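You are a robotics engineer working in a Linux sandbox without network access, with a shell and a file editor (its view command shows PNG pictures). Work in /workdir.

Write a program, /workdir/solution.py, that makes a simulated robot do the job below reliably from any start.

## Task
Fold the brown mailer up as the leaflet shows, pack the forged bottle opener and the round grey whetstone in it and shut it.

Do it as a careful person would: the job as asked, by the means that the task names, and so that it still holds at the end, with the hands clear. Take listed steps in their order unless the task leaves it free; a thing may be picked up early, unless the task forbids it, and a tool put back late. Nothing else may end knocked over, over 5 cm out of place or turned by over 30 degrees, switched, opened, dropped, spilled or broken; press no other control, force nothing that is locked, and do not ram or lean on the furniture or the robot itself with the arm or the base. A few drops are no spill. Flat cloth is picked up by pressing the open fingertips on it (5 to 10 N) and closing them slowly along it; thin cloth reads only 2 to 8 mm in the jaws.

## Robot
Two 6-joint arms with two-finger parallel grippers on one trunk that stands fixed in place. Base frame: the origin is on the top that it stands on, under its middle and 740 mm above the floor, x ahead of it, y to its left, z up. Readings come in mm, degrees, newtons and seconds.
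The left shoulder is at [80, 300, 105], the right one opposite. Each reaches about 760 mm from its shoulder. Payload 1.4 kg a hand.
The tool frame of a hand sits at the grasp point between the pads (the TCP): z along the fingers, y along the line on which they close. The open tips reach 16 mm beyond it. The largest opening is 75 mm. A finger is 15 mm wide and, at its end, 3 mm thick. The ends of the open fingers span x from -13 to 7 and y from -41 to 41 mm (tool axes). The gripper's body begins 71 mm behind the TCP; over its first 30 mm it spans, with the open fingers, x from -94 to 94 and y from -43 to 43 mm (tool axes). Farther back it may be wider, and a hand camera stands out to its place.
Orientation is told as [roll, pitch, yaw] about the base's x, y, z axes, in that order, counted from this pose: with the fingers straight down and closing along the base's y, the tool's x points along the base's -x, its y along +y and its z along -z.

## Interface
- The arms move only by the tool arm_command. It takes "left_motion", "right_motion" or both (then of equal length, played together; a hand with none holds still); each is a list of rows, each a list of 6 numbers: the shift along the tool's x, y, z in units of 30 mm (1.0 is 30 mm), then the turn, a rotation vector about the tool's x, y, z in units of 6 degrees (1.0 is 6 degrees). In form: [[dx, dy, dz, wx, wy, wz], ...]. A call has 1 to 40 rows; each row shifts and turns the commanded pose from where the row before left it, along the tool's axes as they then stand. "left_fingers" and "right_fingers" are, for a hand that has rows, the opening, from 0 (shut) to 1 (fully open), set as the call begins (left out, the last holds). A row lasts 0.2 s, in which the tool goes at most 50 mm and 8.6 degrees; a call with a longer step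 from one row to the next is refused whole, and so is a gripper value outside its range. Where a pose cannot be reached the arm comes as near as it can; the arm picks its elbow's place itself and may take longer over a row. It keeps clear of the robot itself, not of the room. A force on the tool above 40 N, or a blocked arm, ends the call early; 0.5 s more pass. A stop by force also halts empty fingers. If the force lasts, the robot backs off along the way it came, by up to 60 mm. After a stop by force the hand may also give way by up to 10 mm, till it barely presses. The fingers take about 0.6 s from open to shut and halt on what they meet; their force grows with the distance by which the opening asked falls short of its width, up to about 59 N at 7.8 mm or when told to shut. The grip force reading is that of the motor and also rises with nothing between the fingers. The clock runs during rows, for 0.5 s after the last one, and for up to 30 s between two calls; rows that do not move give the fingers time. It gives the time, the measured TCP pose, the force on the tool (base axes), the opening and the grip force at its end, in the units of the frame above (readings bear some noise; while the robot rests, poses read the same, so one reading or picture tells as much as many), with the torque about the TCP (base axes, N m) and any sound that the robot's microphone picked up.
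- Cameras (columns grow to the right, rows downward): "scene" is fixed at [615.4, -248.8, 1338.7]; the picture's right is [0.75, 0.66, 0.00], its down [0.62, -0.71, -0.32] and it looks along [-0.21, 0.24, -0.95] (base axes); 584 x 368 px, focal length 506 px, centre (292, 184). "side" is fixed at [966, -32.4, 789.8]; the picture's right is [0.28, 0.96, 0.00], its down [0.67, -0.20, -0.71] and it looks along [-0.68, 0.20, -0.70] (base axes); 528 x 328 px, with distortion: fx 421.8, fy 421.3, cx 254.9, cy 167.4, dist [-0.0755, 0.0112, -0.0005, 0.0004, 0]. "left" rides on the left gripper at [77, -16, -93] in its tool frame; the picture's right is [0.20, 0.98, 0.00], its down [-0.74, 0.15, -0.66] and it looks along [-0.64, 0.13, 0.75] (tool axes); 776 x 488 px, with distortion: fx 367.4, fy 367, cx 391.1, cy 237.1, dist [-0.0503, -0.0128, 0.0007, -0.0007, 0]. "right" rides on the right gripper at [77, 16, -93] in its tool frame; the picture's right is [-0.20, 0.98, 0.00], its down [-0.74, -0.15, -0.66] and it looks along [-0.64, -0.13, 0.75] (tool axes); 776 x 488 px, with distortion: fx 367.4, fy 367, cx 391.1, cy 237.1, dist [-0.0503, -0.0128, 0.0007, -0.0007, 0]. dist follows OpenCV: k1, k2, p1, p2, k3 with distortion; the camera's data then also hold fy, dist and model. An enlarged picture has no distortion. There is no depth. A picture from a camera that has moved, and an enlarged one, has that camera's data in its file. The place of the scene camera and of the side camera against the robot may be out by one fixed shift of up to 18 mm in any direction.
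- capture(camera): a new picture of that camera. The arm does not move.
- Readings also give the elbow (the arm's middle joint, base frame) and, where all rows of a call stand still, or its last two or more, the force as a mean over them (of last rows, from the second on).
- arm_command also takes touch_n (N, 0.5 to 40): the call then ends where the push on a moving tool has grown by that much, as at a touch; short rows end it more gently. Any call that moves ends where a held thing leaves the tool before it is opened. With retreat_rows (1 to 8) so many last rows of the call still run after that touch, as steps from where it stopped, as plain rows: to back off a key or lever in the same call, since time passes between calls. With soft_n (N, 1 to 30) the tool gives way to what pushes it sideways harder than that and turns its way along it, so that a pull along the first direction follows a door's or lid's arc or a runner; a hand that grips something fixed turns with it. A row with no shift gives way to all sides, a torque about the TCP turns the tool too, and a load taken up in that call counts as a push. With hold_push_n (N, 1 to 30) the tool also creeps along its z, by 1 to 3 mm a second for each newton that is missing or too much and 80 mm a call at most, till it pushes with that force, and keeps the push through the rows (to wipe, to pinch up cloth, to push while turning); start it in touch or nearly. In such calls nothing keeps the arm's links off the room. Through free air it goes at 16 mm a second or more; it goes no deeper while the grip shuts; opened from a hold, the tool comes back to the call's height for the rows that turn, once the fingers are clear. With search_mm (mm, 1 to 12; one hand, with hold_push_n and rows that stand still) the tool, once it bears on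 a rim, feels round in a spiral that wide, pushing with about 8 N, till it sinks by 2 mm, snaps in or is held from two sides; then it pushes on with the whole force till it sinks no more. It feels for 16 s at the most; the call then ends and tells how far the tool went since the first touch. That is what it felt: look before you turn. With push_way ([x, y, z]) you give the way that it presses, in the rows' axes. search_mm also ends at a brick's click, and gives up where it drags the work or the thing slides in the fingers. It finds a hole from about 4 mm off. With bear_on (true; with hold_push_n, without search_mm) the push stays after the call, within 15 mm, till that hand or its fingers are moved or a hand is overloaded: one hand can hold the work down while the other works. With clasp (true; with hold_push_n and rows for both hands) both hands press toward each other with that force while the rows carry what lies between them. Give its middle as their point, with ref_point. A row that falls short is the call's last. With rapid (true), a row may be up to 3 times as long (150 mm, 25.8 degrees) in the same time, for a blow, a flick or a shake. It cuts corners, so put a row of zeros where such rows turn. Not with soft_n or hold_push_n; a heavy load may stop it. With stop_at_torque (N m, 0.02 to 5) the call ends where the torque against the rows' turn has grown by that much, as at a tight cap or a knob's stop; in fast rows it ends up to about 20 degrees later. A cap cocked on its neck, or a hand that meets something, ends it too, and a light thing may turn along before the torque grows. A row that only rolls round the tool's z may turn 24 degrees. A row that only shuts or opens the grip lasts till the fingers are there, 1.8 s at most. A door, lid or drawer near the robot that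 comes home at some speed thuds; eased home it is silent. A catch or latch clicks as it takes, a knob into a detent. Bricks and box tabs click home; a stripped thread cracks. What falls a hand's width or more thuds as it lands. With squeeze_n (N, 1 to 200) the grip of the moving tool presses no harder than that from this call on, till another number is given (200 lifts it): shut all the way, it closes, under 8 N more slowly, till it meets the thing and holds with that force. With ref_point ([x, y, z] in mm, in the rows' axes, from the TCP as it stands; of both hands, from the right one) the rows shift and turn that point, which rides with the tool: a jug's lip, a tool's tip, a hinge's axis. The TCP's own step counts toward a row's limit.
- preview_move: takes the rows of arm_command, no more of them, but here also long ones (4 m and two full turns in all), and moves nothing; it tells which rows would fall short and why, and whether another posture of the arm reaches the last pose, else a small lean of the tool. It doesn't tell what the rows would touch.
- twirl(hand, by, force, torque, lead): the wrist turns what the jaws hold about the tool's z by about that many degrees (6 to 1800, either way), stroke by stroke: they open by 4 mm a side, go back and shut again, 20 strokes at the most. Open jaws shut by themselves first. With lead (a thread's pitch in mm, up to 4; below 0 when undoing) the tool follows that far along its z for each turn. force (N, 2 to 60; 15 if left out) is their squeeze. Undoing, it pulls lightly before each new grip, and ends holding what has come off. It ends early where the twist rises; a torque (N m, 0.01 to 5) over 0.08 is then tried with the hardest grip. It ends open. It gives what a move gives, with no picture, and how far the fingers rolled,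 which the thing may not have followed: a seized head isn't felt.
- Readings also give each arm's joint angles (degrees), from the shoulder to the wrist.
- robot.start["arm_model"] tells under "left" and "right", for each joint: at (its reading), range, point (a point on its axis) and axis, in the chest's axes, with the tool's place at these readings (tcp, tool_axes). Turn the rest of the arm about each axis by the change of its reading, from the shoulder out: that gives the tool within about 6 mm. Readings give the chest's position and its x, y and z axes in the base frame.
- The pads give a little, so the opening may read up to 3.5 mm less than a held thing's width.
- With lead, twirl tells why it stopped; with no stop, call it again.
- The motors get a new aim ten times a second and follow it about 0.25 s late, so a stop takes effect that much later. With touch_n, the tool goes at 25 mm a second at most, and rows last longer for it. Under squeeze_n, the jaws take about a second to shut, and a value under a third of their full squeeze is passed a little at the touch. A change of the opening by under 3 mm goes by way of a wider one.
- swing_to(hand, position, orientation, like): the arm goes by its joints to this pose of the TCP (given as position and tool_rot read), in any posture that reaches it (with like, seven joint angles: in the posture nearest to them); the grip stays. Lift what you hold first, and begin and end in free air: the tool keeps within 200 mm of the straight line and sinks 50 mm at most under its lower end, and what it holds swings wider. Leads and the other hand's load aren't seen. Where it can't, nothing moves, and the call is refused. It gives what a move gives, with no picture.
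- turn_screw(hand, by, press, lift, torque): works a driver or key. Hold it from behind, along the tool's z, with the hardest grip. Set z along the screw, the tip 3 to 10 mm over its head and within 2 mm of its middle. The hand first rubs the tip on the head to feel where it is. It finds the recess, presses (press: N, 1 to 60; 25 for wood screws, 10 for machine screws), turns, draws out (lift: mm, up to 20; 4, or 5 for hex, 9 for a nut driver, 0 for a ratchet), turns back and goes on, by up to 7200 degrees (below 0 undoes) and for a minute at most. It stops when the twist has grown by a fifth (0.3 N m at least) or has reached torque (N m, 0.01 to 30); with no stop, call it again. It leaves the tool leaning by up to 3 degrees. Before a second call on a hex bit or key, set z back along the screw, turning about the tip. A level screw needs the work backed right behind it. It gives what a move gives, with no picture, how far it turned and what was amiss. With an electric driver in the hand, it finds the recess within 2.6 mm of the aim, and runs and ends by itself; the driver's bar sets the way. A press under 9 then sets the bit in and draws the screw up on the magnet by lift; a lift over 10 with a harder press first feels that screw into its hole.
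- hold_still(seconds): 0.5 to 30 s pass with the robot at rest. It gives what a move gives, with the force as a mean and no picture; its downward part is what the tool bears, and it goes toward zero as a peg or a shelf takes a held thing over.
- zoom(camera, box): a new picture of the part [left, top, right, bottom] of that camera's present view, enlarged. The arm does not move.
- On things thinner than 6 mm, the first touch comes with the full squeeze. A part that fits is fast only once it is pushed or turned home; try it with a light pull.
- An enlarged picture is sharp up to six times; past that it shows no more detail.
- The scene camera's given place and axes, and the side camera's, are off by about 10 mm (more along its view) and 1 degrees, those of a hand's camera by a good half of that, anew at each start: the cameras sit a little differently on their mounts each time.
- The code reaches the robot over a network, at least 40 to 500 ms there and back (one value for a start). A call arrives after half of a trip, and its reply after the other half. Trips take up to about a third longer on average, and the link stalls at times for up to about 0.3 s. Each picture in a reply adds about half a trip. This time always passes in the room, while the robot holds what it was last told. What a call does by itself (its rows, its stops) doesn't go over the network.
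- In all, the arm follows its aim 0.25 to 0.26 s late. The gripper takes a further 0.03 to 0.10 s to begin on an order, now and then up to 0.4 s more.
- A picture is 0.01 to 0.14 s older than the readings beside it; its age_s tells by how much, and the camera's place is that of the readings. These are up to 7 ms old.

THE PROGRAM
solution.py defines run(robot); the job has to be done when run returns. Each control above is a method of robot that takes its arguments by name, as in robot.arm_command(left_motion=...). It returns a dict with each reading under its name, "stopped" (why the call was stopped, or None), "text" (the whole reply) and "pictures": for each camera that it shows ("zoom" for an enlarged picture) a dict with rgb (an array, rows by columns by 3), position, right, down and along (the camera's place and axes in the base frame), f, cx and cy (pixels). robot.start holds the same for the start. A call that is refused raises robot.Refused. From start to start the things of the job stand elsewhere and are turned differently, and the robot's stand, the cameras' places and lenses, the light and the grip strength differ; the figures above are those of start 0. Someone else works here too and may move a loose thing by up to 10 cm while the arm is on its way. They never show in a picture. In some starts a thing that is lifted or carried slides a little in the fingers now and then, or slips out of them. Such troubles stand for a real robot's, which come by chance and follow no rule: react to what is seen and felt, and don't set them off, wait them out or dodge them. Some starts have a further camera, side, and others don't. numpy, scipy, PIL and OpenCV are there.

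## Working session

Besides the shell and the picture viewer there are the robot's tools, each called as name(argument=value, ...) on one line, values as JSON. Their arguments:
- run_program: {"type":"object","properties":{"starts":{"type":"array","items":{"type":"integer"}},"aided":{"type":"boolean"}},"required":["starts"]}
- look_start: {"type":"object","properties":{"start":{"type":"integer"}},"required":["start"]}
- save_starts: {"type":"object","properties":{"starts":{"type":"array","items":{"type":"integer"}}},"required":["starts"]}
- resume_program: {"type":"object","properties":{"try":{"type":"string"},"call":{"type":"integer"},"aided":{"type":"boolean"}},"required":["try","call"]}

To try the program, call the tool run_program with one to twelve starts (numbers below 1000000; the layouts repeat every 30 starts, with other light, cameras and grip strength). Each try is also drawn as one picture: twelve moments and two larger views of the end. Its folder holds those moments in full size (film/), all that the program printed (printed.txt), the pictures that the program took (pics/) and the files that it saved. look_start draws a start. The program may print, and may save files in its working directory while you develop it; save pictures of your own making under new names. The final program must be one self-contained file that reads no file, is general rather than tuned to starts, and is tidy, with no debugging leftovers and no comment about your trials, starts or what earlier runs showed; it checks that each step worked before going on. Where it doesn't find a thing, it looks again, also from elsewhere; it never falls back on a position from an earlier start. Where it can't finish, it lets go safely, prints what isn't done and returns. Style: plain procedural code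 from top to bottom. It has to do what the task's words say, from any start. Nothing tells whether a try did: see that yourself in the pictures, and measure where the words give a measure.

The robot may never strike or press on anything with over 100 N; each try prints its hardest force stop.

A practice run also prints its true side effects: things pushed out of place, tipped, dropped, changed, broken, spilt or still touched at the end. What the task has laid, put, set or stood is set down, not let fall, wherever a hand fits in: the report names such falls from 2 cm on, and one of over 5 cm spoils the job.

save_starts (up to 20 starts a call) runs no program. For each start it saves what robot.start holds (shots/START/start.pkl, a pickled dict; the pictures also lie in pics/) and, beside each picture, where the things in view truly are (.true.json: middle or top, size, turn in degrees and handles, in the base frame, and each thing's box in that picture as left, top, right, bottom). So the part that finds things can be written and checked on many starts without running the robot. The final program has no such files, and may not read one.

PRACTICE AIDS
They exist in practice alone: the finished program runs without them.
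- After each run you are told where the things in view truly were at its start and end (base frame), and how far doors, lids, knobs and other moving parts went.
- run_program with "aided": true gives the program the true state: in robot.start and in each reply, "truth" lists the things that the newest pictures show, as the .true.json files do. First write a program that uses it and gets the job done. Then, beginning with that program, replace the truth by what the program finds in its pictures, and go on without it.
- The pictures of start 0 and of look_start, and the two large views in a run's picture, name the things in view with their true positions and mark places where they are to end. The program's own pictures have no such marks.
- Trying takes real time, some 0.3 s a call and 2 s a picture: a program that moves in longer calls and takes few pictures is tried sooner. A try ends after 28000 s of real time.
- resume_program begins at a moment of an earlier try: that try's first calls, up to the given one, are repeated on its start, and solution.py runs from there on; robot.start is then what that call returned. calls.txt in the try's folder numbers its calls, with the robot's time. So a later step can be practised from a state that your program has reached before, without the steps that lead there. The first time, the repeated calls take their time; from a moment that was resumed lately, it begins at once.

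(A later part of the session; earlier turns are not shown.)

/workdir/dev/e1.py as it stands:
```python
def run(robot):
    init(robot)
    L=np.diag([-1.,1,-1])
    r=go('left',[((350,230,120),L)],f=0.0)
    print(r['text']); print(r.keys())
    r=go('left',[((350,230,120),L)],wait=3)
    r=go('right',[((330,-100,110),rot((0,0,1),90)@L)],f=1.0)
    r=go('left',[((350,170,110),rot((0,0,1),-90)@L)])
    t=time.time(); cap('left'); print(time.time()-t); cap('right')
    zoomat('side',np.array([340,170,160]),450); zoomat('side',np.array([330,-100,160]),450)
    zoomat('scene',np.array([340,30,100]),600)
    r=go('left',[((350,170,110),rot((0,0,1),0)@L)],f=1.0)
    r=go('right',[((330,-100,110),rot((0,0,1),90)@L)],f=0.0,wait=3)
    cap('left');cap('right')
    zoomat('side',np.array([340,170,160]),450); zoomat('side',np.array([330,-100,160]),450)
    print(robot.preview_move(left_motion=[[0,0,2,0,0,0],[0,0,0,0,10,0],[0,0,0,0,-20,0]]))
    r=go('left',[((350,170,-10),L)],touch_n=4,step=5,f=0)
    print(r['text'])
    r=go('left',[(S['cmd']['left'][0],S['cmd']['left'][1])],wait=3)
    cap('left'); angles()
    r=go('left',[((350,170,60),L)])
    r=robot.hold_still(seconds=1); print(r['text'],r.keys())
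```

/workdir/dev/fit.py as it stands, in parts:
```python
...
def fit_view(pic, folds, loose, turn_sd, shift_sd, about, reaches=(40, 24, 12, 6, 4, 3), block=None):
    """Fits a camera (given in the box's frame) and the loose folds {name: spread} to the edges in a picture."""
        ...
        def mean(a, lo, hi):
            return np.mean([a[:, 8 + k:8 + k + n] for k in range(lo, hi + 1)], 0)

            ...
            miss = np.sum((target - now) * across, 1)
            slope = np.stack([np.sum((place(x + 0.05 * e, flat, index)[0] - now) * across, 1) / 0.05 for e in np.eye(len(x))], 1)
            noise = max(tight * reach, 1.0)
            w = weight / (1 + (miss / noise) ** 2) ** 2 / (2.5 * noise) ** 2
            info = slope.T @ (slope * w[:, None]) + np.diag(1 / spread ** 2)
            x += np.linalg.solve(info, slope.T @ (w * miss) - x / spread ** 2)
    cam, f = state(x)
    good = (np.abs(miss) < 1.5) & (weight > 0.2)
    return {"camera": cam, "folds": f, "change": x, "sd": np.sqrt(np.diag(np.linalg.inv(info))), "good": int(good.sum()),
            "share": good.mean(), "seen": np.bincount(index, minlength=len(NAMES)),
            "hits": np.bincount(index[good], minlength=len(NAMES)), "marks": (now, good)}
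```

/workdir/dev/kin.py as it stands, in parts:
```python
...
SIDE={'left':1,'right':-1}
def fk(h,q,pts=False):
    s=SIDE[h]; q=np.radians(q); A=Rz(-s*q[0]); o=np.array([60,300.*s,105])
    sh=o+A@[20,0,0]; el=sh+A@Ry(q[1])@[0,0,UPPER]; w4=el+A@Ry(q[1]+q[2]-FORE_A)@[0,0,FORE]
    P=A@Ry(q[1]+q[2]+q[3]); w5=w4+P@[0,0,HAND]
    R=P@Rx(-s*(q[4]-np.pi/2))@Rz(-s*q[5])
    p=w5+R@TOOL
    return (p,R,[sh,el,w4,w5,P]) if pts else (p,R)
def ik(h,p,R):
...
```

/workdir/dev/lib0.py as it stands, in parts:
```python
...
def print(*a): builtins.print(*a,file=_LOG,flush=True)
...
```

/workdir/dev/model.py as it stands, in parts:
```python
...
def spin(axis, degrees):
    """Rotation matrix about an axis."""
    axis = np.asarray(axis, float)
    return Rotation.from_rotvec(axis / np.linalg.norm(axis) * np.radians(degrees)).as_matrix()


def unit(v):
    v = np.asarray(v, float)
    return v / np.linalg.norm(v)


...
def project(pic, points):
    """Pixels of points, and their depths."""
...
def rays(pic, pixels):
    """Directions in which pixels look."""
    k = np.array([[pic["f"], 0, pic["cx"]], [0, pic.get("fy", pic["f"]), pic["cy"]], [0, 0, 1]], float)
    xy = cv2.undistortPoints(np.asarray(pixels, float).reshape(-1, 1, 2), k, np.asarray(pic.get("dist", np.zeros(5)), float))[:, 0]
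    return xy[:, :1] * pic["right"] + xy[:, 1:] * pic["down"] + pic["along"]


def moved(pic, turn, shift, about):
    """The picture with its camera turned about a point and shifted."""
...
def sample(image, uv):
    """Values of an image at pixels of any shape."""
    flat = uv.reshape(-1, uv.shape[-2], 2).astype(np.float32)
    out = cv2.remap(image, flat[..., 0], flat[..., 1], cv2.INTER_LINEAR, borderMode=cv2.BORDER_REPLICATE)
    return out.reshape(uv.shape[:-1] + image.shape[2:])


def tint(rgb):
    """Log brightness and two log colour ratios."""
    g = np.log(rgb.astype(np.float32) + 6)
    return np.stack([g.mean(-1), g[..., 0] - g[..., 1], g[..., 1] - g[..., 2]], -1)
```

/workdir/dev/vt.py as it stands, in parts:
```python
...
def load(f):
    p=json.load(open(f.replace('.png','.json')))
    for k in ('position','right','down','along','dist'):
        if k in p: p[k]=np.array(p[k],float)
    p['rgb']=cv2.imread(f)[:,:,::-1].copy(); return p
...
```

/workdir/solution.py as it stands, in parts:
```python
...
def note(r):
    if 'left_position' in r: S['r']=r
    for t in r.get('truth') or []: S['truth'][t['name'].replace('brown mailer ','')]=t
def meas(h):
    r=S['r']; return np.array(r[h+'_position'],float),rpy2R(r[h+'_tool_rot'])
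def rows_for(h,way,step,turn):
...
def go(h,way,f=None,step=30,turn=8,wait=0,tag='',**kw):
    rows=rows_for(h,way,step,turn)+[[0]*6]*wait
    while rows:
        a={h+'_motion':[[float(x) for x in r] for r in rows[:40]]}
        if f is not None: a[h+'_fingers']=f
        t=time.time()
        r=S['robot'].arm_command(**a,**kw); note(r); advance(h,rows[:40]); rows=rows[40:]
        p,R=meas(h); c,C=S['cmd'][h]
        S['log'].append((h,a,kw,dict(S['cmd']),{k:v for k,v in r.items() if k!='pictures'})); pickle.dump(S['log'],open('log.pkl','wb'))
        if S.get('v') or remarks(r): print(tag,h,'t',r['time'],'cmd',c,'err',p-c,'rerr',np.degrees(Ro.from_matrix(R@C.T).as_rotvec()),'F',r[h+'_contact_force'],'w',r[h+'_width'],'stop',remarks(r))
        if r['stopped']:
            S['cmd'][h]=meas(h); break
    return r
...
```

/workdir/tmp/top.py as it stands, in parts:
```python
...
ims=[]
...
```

View /workdir/tmp/s.png

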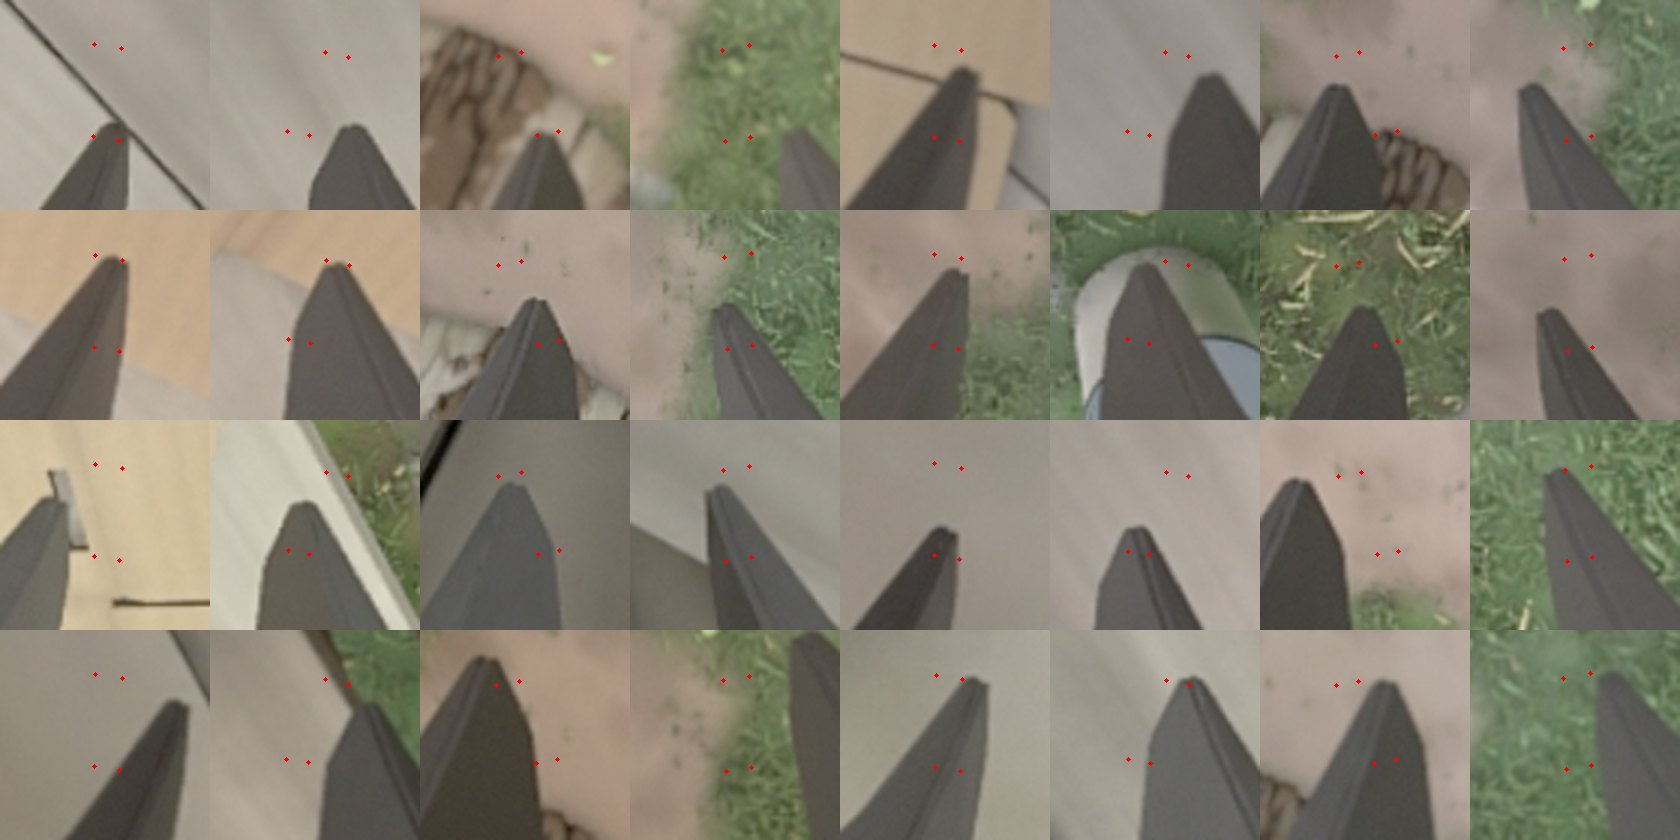

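```bash
cd /workdir && cat > tmp/f2.py <<'E'
exec(open('/workdir/dev/vt.py').read()); exec(open('/workdir/dev/kin.py').read())
np.set_printoptions(precision=2,suppress=True,linewidth=200)
from scipy.spatial.transform import Rotation as Ro
def jac(h,q):
    p,R=fk(h,q); J=[]
    for e in np.eye(6):
        p2,R2=fk(h,q+e*0.01); J.append(np.r_[(p2-p)/1000,Ro.from_matrix(R2@R.T).as_rotvec()]/np.radians(0.01))
    return np.array(J).T
L=pickle.load(open('/workdir/runs/011_start17/log.pkl','rb'))
A=[];B=[]
for _,a,kw,cmd,r in L:
  for h in SIDE:
    q=np.delete(r[h+'_joint angles'],2); dq=q-ik(h,*cmd[h])[0]
    tau=jac(h,q).T@np.r_[r[h+'_contact_force'],r[h+'_torque']]
    A.append(np.radians(dq));B.append(tau)
    if h==_: print(h,dq,tau)
A=np.array(A);B=np.array(B)
print([np.polyfit(A[:,j],B[:,j],1) for j in range(6)])
# fingertip pixels
def tippix(p,uv):
    m=np.round(uv).astype(int); im=cv2.GaussianBlur(p['rgb'],(0,0),0.7)[m[1]-35:m[1]+75,m[0]-45:m[0]+45].astype(float)
    return im,m
out={}
for s in sorted(int(d) for d in os.listdir('shots')):
    st=pickle.load(open(f'shots/{s}/start.pkl','rb'))
    print(s,[ (st['pictures'][h]['rgb'].shape[:2],st['pictures'][h]['f'],st['pictures'][h]['cx'],st['pictures'][h].get('dist',[0])[0],st[h+'_width']) for h in SIDE],st['pictures']['scene']['rgb'].shape,st['pictures']['scene']['f'])
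E
python3 tmp/f2.py
```

```text
right [-0.35  0.59 -0.45  0.42 -0.73 -0.12] [ 0.19 -0.21 -0.97 -0.68 -0.13  0.05]
right [ 0.35 -3.66 -2.83  5.54  0.87  0.18] [ 0.82 -5.95 -3.41  0.52  0.1  -0.04]
left [-0.13 -0.76  0.67 -0.27  0.37  0.35] [ 0.43  0.36  0.8   0.63 -0.02  0.12]
left [-0.03 -0.87 -1.1   1.11  0.27  0.25] [-0.12 -1.99 -1.07  0.27 -0.16  0.09]
left [-0.98 -0.82 -1.82 -1.53  0.48 -1.07] [-1.72 -2.48 -2.66 -0.98  0.41 -0.2 ]
left [-1.52 -0.93 -2.12 -3.21  1.1  -1.4 ] [-2.03 -2.65 -2.7  -0.9   0.55 -0.19]
left [-0.72 -0.29 -0.4  -4.06  1.3  -1.1 ] [-0.9  -0.07 -0.53 -0.51  0.38 -0.13]
left [-0.52  0.31  0.29 -0.75  0.8  -0.9 ] [-0.07  0.04  0.01 -0.04  0.11 -0.04]
left [-0.35  0.76  0.81 -0.44  0.62 -0.55] [ 0.41  0.36  0.58  0.27 -0.1   0.02]
left [-0.36  0.84 -0.17 -0.45  0.6  -0.64] [-0.34 -0.11 -0.92 -0.82  0.1  -0.2 ]
left [-0.36  0.87 -0.46  0.33  0.56 -0.59] [ 0.06  0.12 -0.38 -0.46  0.01 -0.12]
left [-0.31  0.73 -0.26  0.3   0.53 -0.62] [-0.56  0.09 -0.58 -0.61  0.26 -0.11]
left [-0.4   0.82 -0.57  0.37  0.53 -0.73] [-0.2  -0.15 -0.73 -0.56  0.05 -0.1 ]
left [ 0.26 -0.65  0.38 -0.14 -0.11  0.33] [ 0.59  0.37  0.76  0.51 -0.17  0.1 ]
[array([78.28,  0.21]), array([78.79, -0.53]), array([70.29, -0.12]), array([ 6.67, -0.21]), array([12.42, -0.03]), array([ 5.29, -0.05])]
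0 [((488, 776), 367.4, 391.1, np.float64(-0.0503), 75.0), ((488, 776), 367.4, 391.1, np.float64(-0.0503), 74.9)] (368, 584, 3) 505.5
2 [((488, 776), 367.4, 391.1, np.float64(-0.0503), 75.0), ((488, 776), 367.4, 391.1, np.float64(-0.0503), 75.0)] (368, 584, 3) 479.2
3 [((488, 776), 367.4, 391.1, np.float64(-0.0503), 75.1), ((488, 776), 367.4, 391.1, np.float64(-0.0503), 75.2)] (368, 584, 3) 340.3
4 [((488, 776), 367.4, 391.1, np.float64(-0.0503), 75.1), ((488, 776), 367.4, 391.1, np.float64(-0.0503), 74.9)] (368, 584, 3) 505.5
6 [((488, 776), 367.4, 391.1, np.float64(-0.0503), 75.0), ((488, 776), 367.4, 391.1, np.float64(-0.0503), 75.2)] (368, 584, 3) 435.8
7 [((488, 776), 367.4, 391.1, np.float64(-0.0503), 75.2), ((488, 776), 367.4, 391.1, np.float64(-0.0503), 75.3)] (368, 584, 3) 429.4
8 [((488, 776), 367.4, 391.1, np.float64(-0.0503), 74.9), ((488, 776), 367.4, 391.1, np.float64(-0.0503), 74.8)] (368, 584, 3) 387.6
9 [((488, 776), 367.4, 391.1, np.float64(-0.0503), 75.0), ((488, 776), 367.4, 391.1, np.float64(-0.0503), 75.0)] (368, 584, 3) 477.6
10 [((488, 776), 367.4, 391.1, np.float64(-0.0503), 74.8), ((488, 776), 367.4, 391.1, np.float64(-0.0503), 75.2)] (368, 584, 3) 505.5
12 [((488, 776), 367.4, 391.1, np.float64(-0.0503), 75.1), ((488, 776), 367.4, 391.1, np.float64(-0.0503), 74.8)] (368, 584, 3) 316.5
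13 [((488, 776), 367.4, 391.1, np.float64(-0.0503), 75.0), ((488, 776), 367.4, 391.1, np.float64(-0.0503), 74.9)] (368, 584, 3) 401.0
14 [((488, 776), 367.4, 391.1, np.float64(-0.0503), 74.9), ((488, 776), 367.4, 391.1, np.float64(-0.0503), 75.1)] (368, 584, 3) 311.1
15 [((488, 776), 367.4, 391.1, np.float64(-0.0503), 74.9), ((488, 776), 367.4, 391.1, np.float64(-0.0503), 75.0)] (368, 584, 3) 505.5
16 [((488, 776), 367.4, 391.1, np.float64(-0.0503), 74.7), ((488, 776), 367.4, 391.1, np.float64(-0.0503), 74.7)] (368, 584, 3) 466.1
17 [((488, 776), 367.4, 391.1, np.float64(-0.0503), 74.9), ((488, 776), 367.4, 391.1, np.float64(-0.0503), 75.0)] (368, 584, 3) 331.6
18 [((488, 776), 367.4, 391.1, np.float64(-0.0503), 75.3), ((488, 776), 367.4, 391.1, np.float64(-0.0503), 74.9)] (368, 584, 3) 445.9
19 [((488, 776), 367.4, 391.1, np.float64(-0.0503), 74.9), ((488, 776), 367.4, 391.1, np.float64(-0.0503), 74.9)] (368, 584, 3) 439.3
20 [((488, 776), 367.4, 391.1, np.float64(-0.0503), 75.0), ((488, 776), 367.4, 391.1, np.float64(-0.0503), 74.9)] (368, 584, 3) 505.5
21 [((488, 776), 367.4, 391.1, np.float64(-0.0503), 75.0), ((488, 776), 367.4, 391.1, np.float64(-0.0503), 75.1)] (368, 584, 3) 362.0
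22 [((488, 776), 367.4, 391.1, np.float64(-0.0503), 74.7), ((488, 776), 367.4, 391.1, np.float64(-0.0503), 75.1)] (368, 584, 3) 505.5
23 [((488, 776), 367.4, 391.1, np.float64(-0.0503), 75.0), ((488, 776), 367.4, 391.1, np.float64(-0.0503), 74.7)] (368, 584, 3) 351.3
24 [((488, 776), 367.4, 391.1, np.float64(-0.0503), 75.1), ((488, 776), 367.4, 391.1, np.float64(-0.0503), 74.8)] (368, 584, 3) 432.9
25 [((488, 776), 367.4, 391.1, np.float64(-0.0503), 75.2), ((488, 776), 367.4, 391.1, np.float64(-0.0503), 75.1)] (368, 584, 3) 380.8
26 [((488, 776), 367.4, 391.1, np.float64(-0.0503), 75.0), ((488, 776), 367.4, 391.1, np.float64(-0.0503), 74.9)] (368, 584, 3) 499.2
27 [((488, 776), 367.4, 391.1, np.float64(-0.0503), 75.0), ((488, 776), 367.4, 391.1, np.float64(-0.0503), 74.8)] (368, 584, 3) 389.7
28 [((488, 776), 367.4, 391.1, np.float64(-0.0503), 74.9), ((488, 776), 367.4, 391.1, np.float64(-0.0503), 75.0)] (368, 584, 3) 393.2
30 [((488, 776), 367.4, 391.1, np.float64(-0.0503), 75.2), ((488, 776), 367.4, 391.1, np.float64(-0.0503), 75.0)] (368, 584, 3) 505.5
31 [((488, 776), 367.4, 391.1, np.float64(-0.0503), 75.0), ((488, 776), 367.4, 391.1, np.float64(-0.0503), 75.1)] (368, 584, 3) 451.2
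35 [((488, 776), 367.4, 391.1, np.float64(-0.0503), 75.4), ((488, 776), 367.4, 391.1, np.float64(-0.0503), 74.9)] (368, 584, 3) 320.7
41 [((488, 776), 367.4, 391.1, np.float64(-0.0503), 75.0), ((488, 776), 367.4, 391.1, np.float64(-0.0503), 74.8)] (368, 584, 3) 406.3
```

```bash
cd /workdir && cat > tmp/f3.py <<'E'
exec(open('/workdir/dev/vt.py').read())
np.set_printoptions(precision=2,suppress=True,linewidth=200)
def nominal(p,h):
    s=1 if h=='left' else -1
    K=np.array([[0.2028*s,0.9792,0],[-0.7390,0.1531*s,-0.6561],[-0.6425,0.1331*s,0.7547]])
    u,_,v=np.linalg.svd(K); K=u@v
    return dict(p,position=np.array([77.3,-15.7*s,-93.2]),right=K[0],down=K[1],along=K[2])
res={h:[] for h in('left','right')}; ims=[]
for s in sorted(int(d) for d in os.listdir('shots')):
  st=pickle.load(open(f'shots/{s}/start.pkl','rb'))
  for h in res:
    p=nominal(st['pictures'][h],h); g=cv2.GaussianBlur(p['rgb'],(0,0),0.8).astype(np.float32); T=[]
    for sy in(-1,1):
        t,b=project(p,[[3,sy*39,16],[3,sy*42,-10]])[0]; m=t.astype(int); up=unit(t-b)
        roi=g[m[1]-35:m[1]+75,m[0]-60:m[0]+60]; bb=(b-m+[60,35]).astype(int)
        L=np.log(roi+6); pts=L[bb[1]-6:bb[1]+7,bb[0]-25:bb[0]+26].reshape(-1,3); pts=pts[pts.mean(1)<=np.percentile(pts.mean(1),50)]; c=np.median(pts,0)
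        d=L-c; ch=np.linalg.norm(d-d.mean(-1,keepdims=True),axis=-1); mask=((d.mean(-1)<0.42)&(ch<0.09)).astype(np.uint8)
        mask=cv2.morphologyEx(mask,cv2.MORPH_OPEN,np.ones((4,4),np.uint8))
        n,lab,stt,_=cv2.connectedComponentsWithStats(mask); k=1+np.argmax(stt[1:,4]); yy,xx=np.nonzero(lab==k); P=np.c_[xx,yy]; a=P@up
        tp=P[a>a.max()-2.5].mean(0); tp=tp+up*(a.max()-tp@up); T.append(tp+m-[60,35])
        im=(255*(roi[:80,20:100,::-1]/255.)**0.6).astype(np.uint8); im=cv2.resize(im,None,fx=1.5,fy=1.5); cv2.circle(im,tuple(((tp-[20,0]+.5)*1.5).astype(int).tolist()),2,(0,0,255),-1); ims.append(im)
    D=rays(p,T); D/=np.linalg.norm(D,axis=1)[:,None]
    A=np.stack([-D[0],D[1]],1); l=np.linalg.lstsq(A,[0,78,0],rcond=None)[0]; X=p['position']+(l[0]*D[0]+l[1]*D[1])/2
    res[h].append(np.r_[X,np.linalg.norm(A@l-[0,78,0]),s,T[0],T[1]])
for h in res:
    r=np.array(res[h]); r=r[r[:,3]<1.8]; print(h,len(r),np.median(r[:,:3],0),r[:,:3].mean(0),r[:,:3].std(0),r[:,5:].mean(0))
cv2.imwrite('tmp/s.png',np.vstack([np.hstack(ims[i:i+12]) for i in range(0,120,12)]))
E
python3 tmp/f3.py
```

```text
left 29 [ 3.94  1.18 16.46] [ 4.34  1.36 16.36] [5.19 2.88 5.63] [286.16 175.67 498.28 212.  ]
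right 23 [ 2.74 -0.93 18.05] [ 4.38 -0.69 16.81] [5.37 3.05 6.41] [285.82 211.67 497.68 173.59]
```

View /workdir/tmp/s.png

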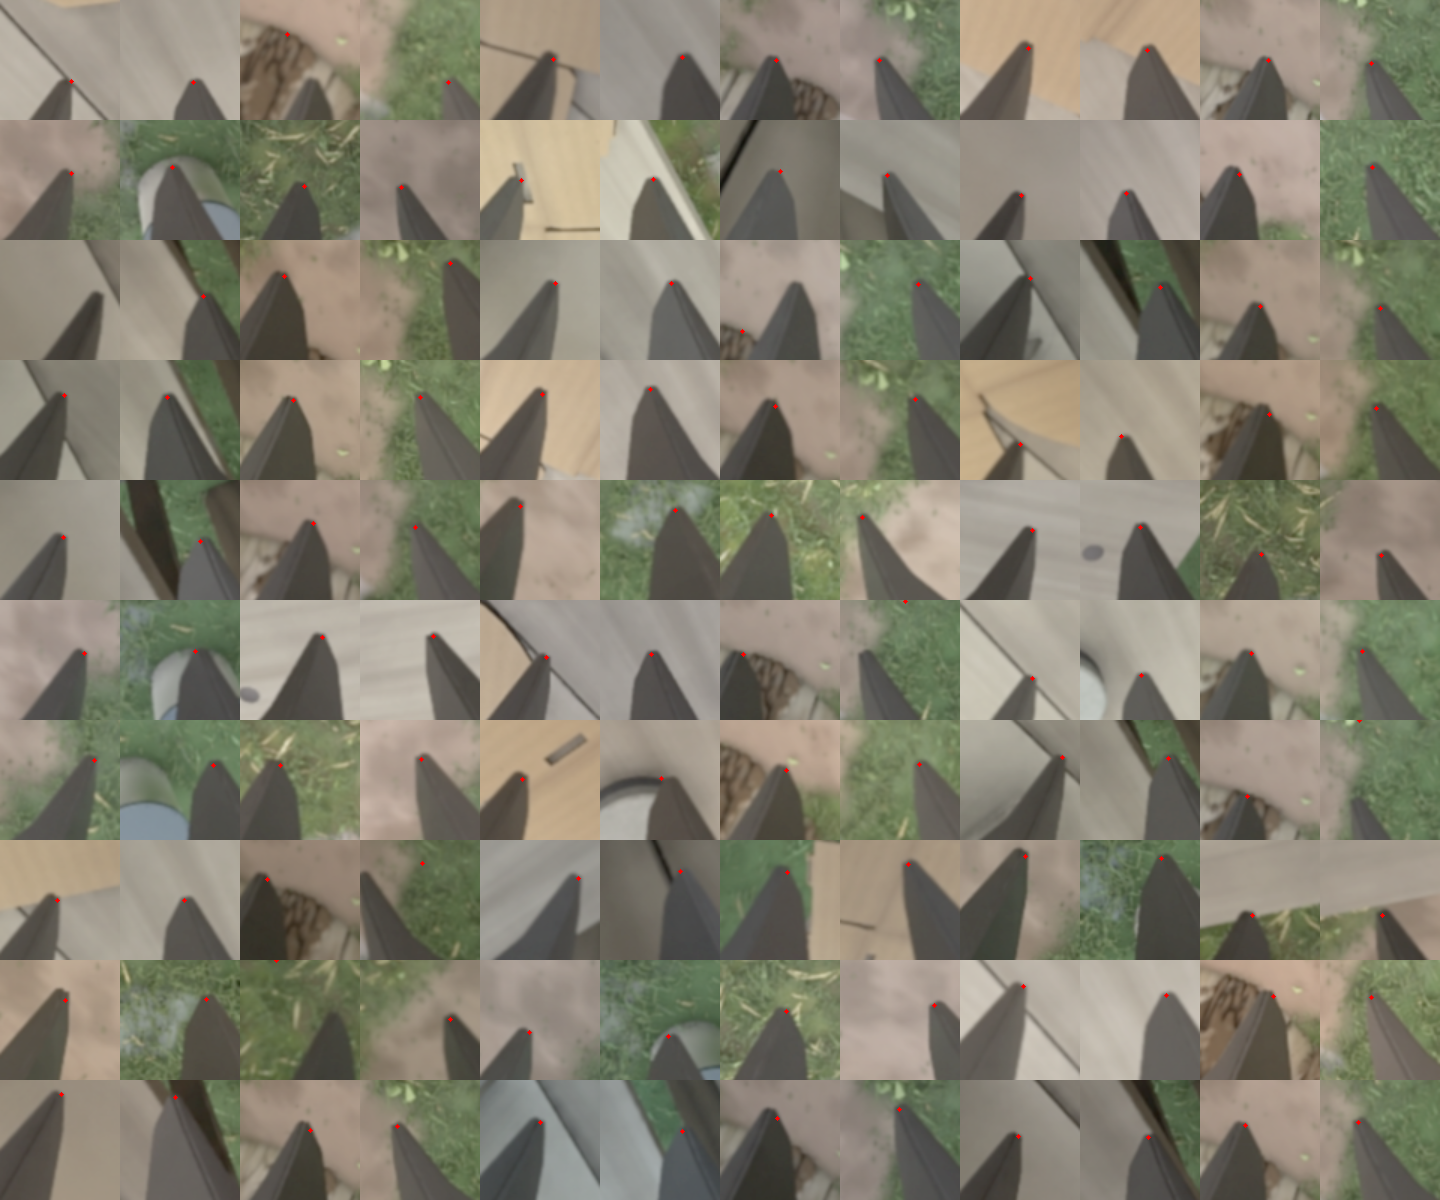

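```bash
cd /workdir && cat > dev/arm.py <<'E'


# The arms: joint ranges, stiffness (N mm per radian) and link lengths.
SIDE = {"left": 1, "right": -1}
RANGE = np.array([[-148, 173], [-88, 118], [2, 175], [-88, 88], [2, 178], [-118, 118]], float)
STIFFNESS = np.array([80, 80, 80, 10, 10, 10]) * 1e3
UPPER, FORE, FORE_BEND, WRIST, TOOL = 264.0, 252.24, np.radians(13.76), 74.0, np.array([44.1, 0, 165.9])
UP, TIP = np.array([0, 0, 1.0]), np.array([0, 0, 16.0])
FINGER = [(16, -5, 5, 0, 2.5), (0, -13, 7, 0, 4.5), (-10, -24, 7, 0, 6.5), (-20, -35, 7, 0, 10),
          (-35, -52, 8, 0, 16.5), (-57, -85, 10, 0, 26)]
state = {}


def about(i, angle):
    """Rotation about the x, y or z axis, in radians."""
    m, j, k = np.eye(3), (i + 1) % 3, (i + 2) % 3
    m[j, j] = m[k, k] = np.cos(angle)
    m[k, j], m[j, k] = np.sin(angle), -np.sin(angle)
    return m


def turn_of(matrix):
    """Rotation vector in degrees."""
    return np.degrees(Rotation.from_matrix(matrix).as_rotvec())


def forward(hand, joints):
    """Place and axes of the TCP."""
    s, q = SIDE[hand], np.radians(joints)
    a, b, c = q[1], q[1] + q[2] - FORE_BEND, q[1] + q[2] + q[3]
    swing = about(2, -s * q[0])
    wrist = swing @ [20 + UPPER * np.sin(a) + FORE * np.sin(b) + WRIST * np.sin(c), 0,
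                     UPPER * np.cos(a) + FORE * np.cos(b) + WRIST * np.cos(c)] + [60, 300 * s, 105]
    axes = swing @ about(1, c) @ about(0, -s * (q[4] - np.pi / 2)) @ about(2, -s * q[5])
    return wrist + axes @ TOOL, axes


def inverse(hand, place, axes):
    """Joint angles for a pose of the TCP, and by how much they stay within reach."""
    s = SIDE[hand]
    w = place - axes @ TOOL - [60, 300 * s, 105]
    swing = np.arctan2(w[1], w[0])
    m = about(2, -swing) @ axes
    pitch = np.arctan2(m[0, 2], m[2, 2]) % (2 * np.pi)
    r, z = np.hypot(w[0], w[1]) - 20 - WRIST * np.sin(pitch), w[2] - WRIST * np.cos(pitch)
    bend = np.arccos(np.clip((r * r + z * z - UPPER ** 2 - FORE ** 2) / (2 * UPPER * FORE), -1, 1))
    lift = np.arctan2(r, z) - np.arctan2(FORE * np.sin(bend), UPPER + FORE * np.cos(bend))
    q = np.degrees([-s * swing, lift, bend + FORE_BEND, pitch - lift - bend - FORE_BEND,
                    np.pi / 2 - s * np.arcsin(np.clip(-m[1, 2], -1, 1)), -s * np.arctan2(m[1, 0], m[1, 1])])
    return q, min(np.min(q - RANGE[:, 0]), np.min(RANGE[:, 1] - q), UPPER + FORE - np.hypot(r, z))


def jacobian(hand, joints, point):
    """Shift of a point of the tool (mm) and the tool's turn (degrees) for one degree of each joint."""
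    place, axes = forward(hand, joints)
    columns = []
    for step in np.eye(6) * 0.01:
        p, r = forward(hand, joints + step)
        d = r @ axes.T
        columns.append(np.r_[p + r @ point - place - axes @ point, np.degrees([d[2, 1], d[0, 2], d[1, 0]])] / 0.01)
    return np.array(columns).T


def call(name, **arguments):
    """One call to the robot; keeps the newest readings."""
    reply = getattr(state["robot"], name)(**arguments)
    if "left_position" in reply:
        state["reply"] = reply
    return reply


def joints_read(hand):
    return np.delete(np.array(state["reply"][hand + "_joint angles"], float), 2)


def joints_now(hand):
    """The joint readings, refined by the pose reading."""
    reply = state["reply"]
    axes = Rotation.from_euler("xyz", reply[hand + "_tool_rot"], degrees=True).as_matrix() @ np.diag([-1.0, 1, -1])
    q = joints_read(hand)
    p, r = forward(hand, q)
    slope = jacobian(hand, q, np.zeros(3))
    miss = np.r_[reply[hand + "_position"] - p, turn_of(axes @ r.T)]
    weight = np.diag([1, 1, 1, 4, 4, 4]) / 0.3 ** 2
    return q + np.linalg.solve(slope.T @ weight @ slope + np.eye(6) / 0.12 ** 2, slope.T @ weight @ miss)


def offsets(hand):
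    """By how much the true joint angles differ from their readings."""
    return state["belief"][3:9] if hand == "left" else state["belief"][9:15]


def box_frame():
    x, y, yaw = state["belief"][:3]
    return np.array([x, y, 0.0]), spin(UP, yaw)


def width(hand):
    return state["reply"][hand + "_width"]


def hand_pose(hand, point=TIP):
    """Where a point of the tool truly is, and the tool's axes, in the box's frame."""
    p, r = forward(hand, joints_now(hand) + offsets(hand))
    centre, frame = box_frame()
    return frame.T @ (p + r @ point - centre), frame.T @ r


def pose(place, axes, point=TIP, push=(0, 0, 0)):
    """A waypoint in the box's frame: that point of the tool at that place, pushing with that force."""
    return np.array(place, float), axes, np.array(point, float), np.array(push, float)


def pointing(z, x):
    """Tool axes with the fingers along z and the camera's side toward x."""
    z = unit(z)
    x = unit(np.array(x, float) - z * np.dot(x, z))
    return np.stack([x, np.cross(z, x), z], 1)


def solve(hand, waypoint):
    """Joint readings at a waypoint, the extra aim that gives its push, and the room left in reach."""
    place, axes, point, push = waypoint
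    centre, frame = box_frame()
    q, room = inverse(hand, centre + frame @ (place - axes @ point), frame @ axes)
    extra = np.zeros(6)
    if push.any():
        extra = np.degrees(np.degrees(jacobian(hand, q, point)[:3].T @ (frame @ push)) / STIFFNESS)
    q = q - offsets(hand)
    return q, extra, min(room, inverse(hand, *forward(hand, q + extra))[1])


def trace(hand, waypoints, step, turn):
    """Joint goals and extra aims, one for each row, along straight lines through the waypoints."""
    p, r = forward(hand, state["goal"][hand] + offsets(hand))
    centre, frame = box_frame()
    p, r, had, out = frame.T @ (p - centre), frame.T @ r, state["extra"][hand], []
    for place, axes, point, push in waypoints:
        start, rotation = p + r @ point, turn_of(axes @ r.T)
        extra = solve(hand, (place, axes, point, push))[1]
        count = int(np.ceil(max(np.linalg.norm(place - start) / step, np.linalg.norm(rotation) / turn,
                                np.abs(extra - had).max() / 2.5, 1)))
        for t in np.arange(1, count + 1) / count:
            between = Rotation.from_rotvec(np.radians(rotation * t)).as_matrix() @ r
            q, _, room = solve(hand, pose(start + t * (place - start), between, point))
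            if room < 0:
                raise Stuck("the %s arm cannot reach its way" % hand)
            out.append((q, had + t * (extra - had)))
        p, r, had = place - axes @ point, axes, extra
    return out


def play(plans, fingers=None, rest=0, **options):
    """Runs joint goals on one or both arms, leading each joint by its friction."""
    fingers, count = fingers or {}, max(len(plan) for plan in plans.values())
    aims = {}
    for hand, plan in plans.items():
        plan = plan or [(state["goal"][hand], state["extra"][hand])]
        at, lead, aims[hand] = joints_now(hand), state["lead"][hand], []
        if state["extra"][hand].any():
            at = state["goal"][hand]
        for q, extra in plan + plan[-1:] * (max(count, 1) - len(plan)):
            moving = np.abs(q - at) > 0.1
            lead = np.where(moving, np.sign(q - at), lead)
            at = np.where(moving, q, at)
            aims[hand].append(np.clip(q + extra + lead * state["slack"][hand] + state["bias"][hand],
                                      RANGE[:, 0] + 0.5, RANGE[:, 1] - 0.5))
        state["goal"][hand], state["extra"][hand], state["lead"][hand] = *plan[-1], lead
    rows = {hand: [] for hand in plans}
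    for i in range(max(count, 1)):
        ends = {hand: forward(hand, aims[hand][i]) for hand in plans}
        parts = max(int(max(np.linalg.norm(ends[h][0] - state["aim"][h][0]) / 48,
                            np.linalg.norm(turn_of(state["aim"][h][1].T @ ends[h][1])) / 8.4)) + 1 for h in plans)
        for hand in plans:
            (p, r), (p1, r1) = state["aim"][hand], ends[hand]
            rotation = turn_of(r.T @ r1) / parts
            for _ in range(parts):
                rows[hand].append([float(v) for v in np.r_[r.T @ (p1 - p) / parts / 30, rotation / 6]])
                r = r @ Rotation.from_rotvec(np.radians(rotation)).as_matrix()
            state["aim"][hand] = ends[hand]
    for hand in plans:
        rows[hand] += [[0.0] * 6] * rest
    for first in range(0, len(rows[hand]), 40):
        arguments = {h + "_motion": rows[h][first:first + 40] for h in plans}
        arguments.update({h + "_fingers": float(np.clip(mm / 75, 0, 1)) for h, mm in fingers.items()})
        reply = call("arm_command", **arguments, **options)
        if reply["stopped"]:
            raise Stuck("a move was stopped: %s" % reply["stopped"])


def move(hand, waypoints, opening=None, step=20, turn=6, rest=0, **options):
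    """Moves one hand along straight lines; step and turn are those of a row of 0.2 s."""
    play({hand: trace(hand, waypoints, step, turn)}, None if opening is None else {hand: opening}, rest, **options)


def travel(hand, waypoints, opening=None):
    """Moves one hand through free air, joint by joint."""
    q, plan = state["goal"][hand], []
    for waypoint in waypoints:
        goal, _, room = solve(hand, waypoint)
        if room < 0:
            raise Stuck("the %s arm cannot reach its goal" % hand)
        count = int(np.abs((goal - q) / [4, 4, 5, 6, 6, 8]).max()) + 2
        plan += [(q + (goal - q) * t, np.zeros(6)) for t in np.arange(1, count + 1) / count]
        q = goal
    play({hand: plan}, None if opening is None else {hand: opening})


class Stuck(Exception):
    """A step that cannot be done."""
E
cat > dev/see.py <<'E'


def finger_points(opening, side):
    """Corners of one finger in the tool's frame, section by section."""
    return np.array([[(x, side * (opening / 2 + y), z) for x in (x0, x1) for y in (y0, y1)] for z, x0, x1, y0, y1 in FINGER], float)


def tool_view(hand):
    """A new picture of a hand's camera, with the camera's place in the tool's frame."""
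    pic = dict(call("capture", camera=hand)["pictures"][hand])
    s = SIDE[hand]
    u, _, v = np.linalg.svd([[0.2028 * s, 0.9792, 0], [-0.7390, 0.1531 * s, -0.6561], [-0.6425, 0.1331 * s, 0.7547]])
    pic["right"], pic["down"], pic["along"] = u @ v
    pic["position"] = np.array([77.3, -15.7 * s, -93.2])
    return moved(pic, *state["mount"][hand], np.zeros(3))


def find_tip(pic, opening, side):
    """The middle of the last few pixels of a fingertip that is seen against the card."""
    tip, root = project(pic, [[3, side * (opening / 2 + 1.5), 16], [3, side * (opening / 2 + 4.5), -10]])[0]
    corner, ahead = tip.astype(int) - [60, 40], unit(tip - root)
    part = tint(cv2.GaussianBlur(pic["rgb"], (0, 0), 0.7))[corner[1]:corner[1] + 115, corner[0]:corner[0] + 120]
    warmth = cv2.GaussianBlur(part[..., 0] + part[..., 1] + part[..., 2], (0, 0), 1.0)
    level = (np.percentile(warmth, 3) + np.percentile(warmth, 60)) / 2
    blob = cv2.morphologyEx((warmth < level).astype(np.uint8), cv2.MORPH_OPEN, np.ones((5, 5), np.uint8))
    count, labels, stats, _ = cv2.connectedComponentsWithStats(blob)
    if count < 2:
        return None
    points = np.argwhere(labels == 1 + np.argmax(stats[1:, 4]))[:, ::-1]
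    end = points[np.argsort(points @ ahead)[-30:]].mean(0) + corner
    size = 4
    grid = (np.stack(np.meshgrid(*[np.arange(-16 * size, 16 * size + 1) / size] * 2), -1) + end)
    bright = sample(pic["rgb"].astype(np.float32), grid) @ np.array([0.6, 0.4, 0], np.float32)
    bright = cv2.GaussianBlur(bright, (0, 0), 2.0)
    near = np.linalg.norm(grid - end + 7 * ahead, axis=-1) < 3
    dark, light = np.median(bright[near]), np.median(bright[(grid - end) @ ahead > 7])
    if light < 1.25 * dark:
        return None
    blob = cv2.morphologyEx((bright < (dark + light) / 2).astype(np.uint8), cv2.MORPH_OPEN, np.ones((13, 13), np.uint8))
    labels = cv2.connectedComponents(blob)[1]
    points = grid[labels == np.median(labels[near])]
    return points[np.argsort(points @ ahead)[-70 * size * size:]].mean(0)


def find_mount(hand):
    """Finds how a hand's camera sits, from its open fingertips over the card."""
    state["mount"][hand] = np.eye(3), np.zeros(3)
    pic, opening = tool_view(hand), 75.0
    tips = [find_tip(pic, opening, side) for side in (-1, 1)]
    if tips[0] is None or tips[1] is None:
        return False
    marks = np.array([[TIP_MARK[0], side * (opening / 2 + TIP_MARK[1]), TIP_MARK[2]] for side in (-1, 1)])
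    spread, x = np.array([0.4, 0.4, 0.4, 6, 6, 6]), np.zeros(6)

    def mount(x):
        turn = Rotation.from_rotvec(np.radians(x[:3])).as_matrix()
        return turn, x[3:] + pic["position"] - turn @ pic["position"]

    def miss(x):
        return np.r_[(project(moved(pic, *mount(x), np.zeros(3)), marks)[0] - tips).ravel() / 0.5, x / spread]

    fit = least_squares(miss, x)
    state["mount"][hand] = mount(fit.x)
    return np.sum(fit.fun ** 2) < 60


TIP_MARK = (4.0, 1.8, 14.0)


def finger_mask(pic, opening):
    """Where the hand's own fingers are in its picture."""
    mask = np.zeros(pic["rgb"].shape[:2], np.uint8)
    for side in (-1, 1):
        sections = project(pic, finger_points(opening, side))[0]
        for a, b in zip(sections[:-1], sections[1:]):
            cv2.fillConvexPoly(mask, cv2.convexHull(np.clip(np.r_[a, b], -3000, 3000).astype(np.int32)), 1)
    mask[int(0.8 * len(mask)):] = 1
    return cv2.dilate(mask, np.ones((17, 17), np.uint8))


def doubt(place=0.0, yaw=0.0):
    """Allows that the box has moved by about that much."""
    state["spread"][:3, :3] += np.diag([place, place, yaw]) ** 2


def look(hand, loose=None, reaches=(24, 12, 6, 4, 3)):
    """Fits the mailer in a hand's picture; corrects the box's place, the arm's offsets and the loose folds."""
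    pic = tool_view(hand)
    block, q = finger_mask(pic, width(hand)), joints_now(hand)
    own = slice(3, 9) if hand == "left" else slice(9, 15)
    change = np.abs(q - state["looked"][hand]).max()
    state["spread"][own, own] += np.eye(6) * (0.1 + 0.01 * min(change, 60)) ** 2
    state["looked"][hand] = q
    tip, axes = hand_pose(hand)
    slope, frame = np.zeros((6, 15)), box_frame()[1]
    arm = jacobian(hand, q + offsets(hand), TIP)
    slope[:3, own], slope[3:, own] = frame.T @ arm[3:], frame.T @ arm[:3]
    slope[3:, :2], slope[2, 2], slope[3:, 2] = -frame.T[:, :2], -1, -np.radians(np.cross(UP, tip))
    expected = slope @ state["spread"] @ slope.T
    sd = np.sqrt(np.diag(expected))
    fit = fit_view(moved(pic, axes, tip - axes @ TIP, np.zeros(3)), state["folds"], loose or {},
                   2 * sd[:3] + 0.5, 2 * sd[3:] + 1.5, tip, reaches, block)
    if fit is None or fit["good"] < 40:
        return None
    gain = state["spread"] @ slope.T @ np.linalg.inv(expected + fit["cover"][:6, :6] + np.diag([0.1] * 3 + [0.2] * 3) ** 2)
    state["belief"] += gain @ fit["change"][:6]
    state["spread"] = (np.eye(15) - gain @ slope) @ state["spread"]
    state["folds"] = fit["folds"]
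    return fit


def begin(robot):
    state.update(robot=robot, reply=robot.start, belief=np.zeros(15), folds={},
                 spread=np.diag([15.0, 15, 2] + [0.7, 1, 1, 2.5, 2.5, 2.5] * 2) ** 2)
    for key in ("goal", "aim", "extra", "lead", "slack", "bias", "mount", "looked"):
        state[key] = {}
    for hand in SIDE:
        q = joints_now(hand)
        state["goal"][hand], state["looked"][hand], state["aim"][hand] = q, q, forward(hand, q)
        for key in ("extra", "lead", "bias"):
            state[key][hand] = np.zeros(6)
        state["slack"][hand] = np.array([0.33, 0.75, 0.5, 0.33, 0.5, 0.5])
        state["mount"][hand] = np.eye(3), np.zeros(3)
E
sed -i 's/"sd": np.sqrt(np.diag(np.linalg.inv(info))),/"cover": np.linalg.inv(info), "sd": np.sqrt(np.diag(np.linalg.inv(info))),/' dev/fit.py
sed -i 's/^from scipy.spatial.transform import Rotation$/from scipy.optimize import least_squares\nfrom scipy.spatial.transform import Rotation/' dev/model.py
cat > dev/dbg.py <<'E'


# ---- development only ----
import builtins, pickle, copy, base64, zlib, time as _time
np.set_printoptions(precision=1, suppress=True, linewidth=220)
_LOG = open('log.txt', 'w'); _D = {'n': 0, 'log': [], 'truth': {}, 'looks': 0}
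def print(*a): builtins.print(*a, file=_LOG, flush=True)
def _note(r):
    for t in r.get('truth') or []: _D['truth'][t['name'].replace('brown mailer ', '')] = dict(t, n=_D['n'])
_call = call
def call(name, **a):
    r = _call(name, **a); _D['n'] += 1; _note(r)
    rem = [l for l in r['text'].split('\n') if not l.startswith(('time', 'left', 'right', 'chest'))] if name == 'arm_command' else []
    if rem: print('   REMARK', _D['n'], rem)
    _D['log'].append((_D['n'], name, {k: v for k, v in r.items() if k != 'pictures'},
                      copy.deepcopy({k: v for k, v in state.items() if k not in ('robot', 'reply')})))
    if len(_D['log']) % 10 == 0: dump()
    return r
def dump(): pickle.dump(_D['log'], open('log.pkl', 'wb'))
TN = {'front wall': 'front', 'back wall': 'back', 'lid': 'lid', 'tuck flap': 'tuck'}
for _s, _t in (('right', '+'), ('left', '-')):
    for _a, _b in (('outer wall', 'outer'), ('wall top', 'top'), ('inner wall', 'inner'), ('front ear', 'front ear'), ('back ear', 'back ear'), ('lid wing', 'wing')):
        TN[_s + ' ' + _a] = _b + _t
def true_folds(): return {TN[k]: t['now'] for k, t in _D['truth'].items() if k in TN}
def true_box(): b = _D['truth']['brown mailer']; return np.array([*b['centre'][:2], b['yaw']])
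def say(tag='', *hands):
    out = [tag, '#%d' % _D['n'], 't%.0f' % state['reply']['time']]
    for h in hands:
        p, r = hand_pose(h); out += [h[0].upper(), p, 'z', np.round(r[:, 2], 2).tolist(), 'w', width(h), 'dq', joints_now(h) - state['goal'][h]]
    if 'brown mailer' in _D['truth']:
        b = _D['truth']['brown mailer']
        out += ['| box', true_box().astype(int), b['centre'][2], b['tilt'], ' '.join('%s%s=%.0f' % ('' if t['n'] == _D['n'] else '~', TN[k], t['now']) for k, t in _D['truth'].items() if k in TN and abs(t['now']) > 0.9)]
    print(*out)
def mark(name):
    pickle.dump((_D['n'], {k: v for k, v in state.items() if k not in ('robot',)} | {'reply': {k: v for k, v in state['reply'].items() if k != 'pictures'}}, _D['truth']), open('mark_%s.pkl' % name, 'wb'))
    print('MARK', name, _D['n']); dump()
def restore(robot, blob):
    _D['n'], s, _D['truth'] = pickle.loads(zlib.decompress(base64.b64decode(blob))); state.update(s); state['robot'] = robot
_look = look
def look(hand, *a, **k):
    fit = _look(hand, *a, **k)
    if fit is None: print('   look', hand, _D['n'], 'FAILED'); return None
    im = fit['camera']['rgb'][:, :, ::-1].copy()
    for u, g in zip(*fit['marks']): cv2.circle(im, (int(round(u[0] * 16)), int(round(u[1] * 16))), 18, (0, 255, 0) if g else (0, 0, 255), -1, cv2.LINE_AA, 4)
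    cv2.putText(im, '%d %s' % (_D['n'], hand), (5, 24), 0, 0.8, (0, 255, 255), 2); cv2.imwrite('fit_%03d.jpg' % _D['n'], im)
    loose = (a[0] if a else k.get('loose')) or {}
    print('   look', hand, _D['n'], 'good', fit['good'], '%.2f' % fit['share'], 'chg', fit['change'][:6], 'box', state['belief'][:3], 'dq', offsets(hand), ' '.join('%s=%.0f(%.0f)' % (n, fit['folds'][n], s) for n, s in zip(loose, fit['sd'][6:])))
    return fit
E
cat > dev/build.py <<'E'
"""build.py EXPERIMENT [MARKFILE]: assembles a development solution.py"""
import sys,base64,zlib,os
parts=['model','fit','arm','see']+[p for p in('find','job') if os.path.exists(f'/workdir/dev/{p}.py')]+['dbg',sys.argv[1]]
s=''.join(open(f'/workdir/dev/{p}.py').read() for p in parts)
if len(sys.argv)>2:
    import pickle
    raw=open(sys.argv[2],'rb').read(); print('call',pickle.loads(raw)[0])
    s+='\nBLOB=%r\n'%base64.b64encode(zlib.compress(raw)).decode()
else: s+='\nBLOB=None\n'
s+='''
def run(robot):
    try:
        if BLOB: restore(robot,BLOB)
        else: begin(robot); _note(robot.start)
        trial()
    except Exception:
        import traceback; print(traceback.format_exc())
    dump()
'''
open('/workdir/solution.py','w').write(s)
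E
cat > dev/dry.py <<'E'
import sys,pickle,json,glob,os,numpy as np
from scipy.spatial.transform import Rotation as Ro
R0=np.diag([-1.,1,-1]); SIDE=('left','right')
os.chdir('/workdir/tmp'); g={}
exec(open('/workdir/solution.py').read(),g)
class Mock:
    class Refused(Exception): pass
    def __init__(s,i):
        s.start=pickle.load(open(f'/workdir/shots/{i}/start.pkl','rb')); T={}
        for f in glob.glob(f'/workdir/shots/{i}/pics/*.true.json'):
            for t in json.load(open(f))['things']: T[t['name']]=t
        s.start['truth']=list(T.values()); s.t=0; s.w={h:75. for h in SIDE}; s.n=0
    def rep(s):
        r=dict(s.start); r['time']=round(s.t,1); r['text']=''; r['stopped']=None
        if g['BLOB']: r['truth']=[]
        for h in SIDE:
            q=g['state']['goal'][h]; p,R=g['forward'](h,q)
            r[h+'_position']=p; r[h+'_tool_rot']=Ro.from_matrix(R@R0).as_euler('xyz',degrees=True).tolist(); r[h+'_joint angles']=np.insert(q,2,0); r[h+'_width']=s.w[h]
        return r
    def arm_command(s,**k):
        for h in SIDE:
            if h+'_fingers' in k: s.w[h]=k[h+'_fingers']*75
        s.t+=0.9+0.2*len(k.get('left_motion') or k.get('right_motion'))
        return s.rep()
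    def hold_still(s,seconds): s.t+=seconds; return s.rep()
    def capture(s,camera): s.n+=1; return dict(s.rep(),pictures=s.start['pictures'])
    def zoom(s,camera,box): s.n+=1; return dict(s.rep(),pictures={'zoom':s.start['pictures'][camera]})
m=Mock(int(sys.argv[1])); g['look']=lambda h,*a,**k:m.capture(h); g['find_mount']=lambda h:True
g['run'](m); t=open('log.txt').read(); print(t[t.index('Traceback'):] if 'Traceback' in t else 'dry ok',m.t,'s',m.n,'pictures')
E
cat > dev/e6.py <<'E'
def trial():
    state['belief'][:3]=true_box(); state['spread'][:3,:3]=np.diag([.5,.5,.5])**2
    h='left'; V=pointing((0,0,-1),(-1,0,0))
    travel(h,[pose((20,10,45),V)],75); say('a',h)
    print(find_mount(h),state['mount'][h][1]); look(h,reaches=(40,24,12,6,4,3)); say('a',h)
    for p,z,x in [((20,0,80),(0,0,-1),(-1,0,0)),((60,-60,50),(0,0.3,-1),(-1,0,0)),((0,60,60),(0,-0.5,-1),(-1,0.3,0)),((-50,0,60),(-0.6,0,-1),(0,1,0)),((60,0,60),(0.4,0,-1),(0,1,0)),((0,0,60),(0,0,-1),(1,0.8,0)),((0,-20,60),(-0.2,-0.8,-1),(0,1,0))]:
        travel(h,[pose(p,pointing(z,x))]); say(p,h); look(h)
    travel(h,[pose((40,-80,30),V)]); look(h); say('h',h)
    for z in (20,14,10,14,10):
        move(h,[pose((40,-80,z),V)]); say(z,h)
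    look(h); mark('hover')
E
python3 dev/build.py e6 && python3 dev/dry.py 3
```

```text
Traceback (most recent call last):
  File "<string>", line 633, in run
  File "<string>", line 621, in trial
  File "<string>", line 435, in travel
Stuck: the left arm cannot reach its goal

 4.6 s 2 pictures
```

```bash
cd /workdir && sed -i "s/        travel(h,\[pose(p,pointing(z,x))\]); say(p,h); look(h)/        w=max([pose(p,pointing(z,np.array(x)*k)) for k in(1,-1)],key=lambda w:solve(h,w)[2])\n        if solve(h,w)[2]<3: print('skip',p); continue\n        travel(h,[w]); say(p,h); look(h)/" dev/e6.py && python3 dev/build.py e6 && python3 dev/dry.py 3; grep skip tmp/log.txt
```

```text
dry ok 34.50000000000001 s 9 pictures
skip (60, -60, 50)
```

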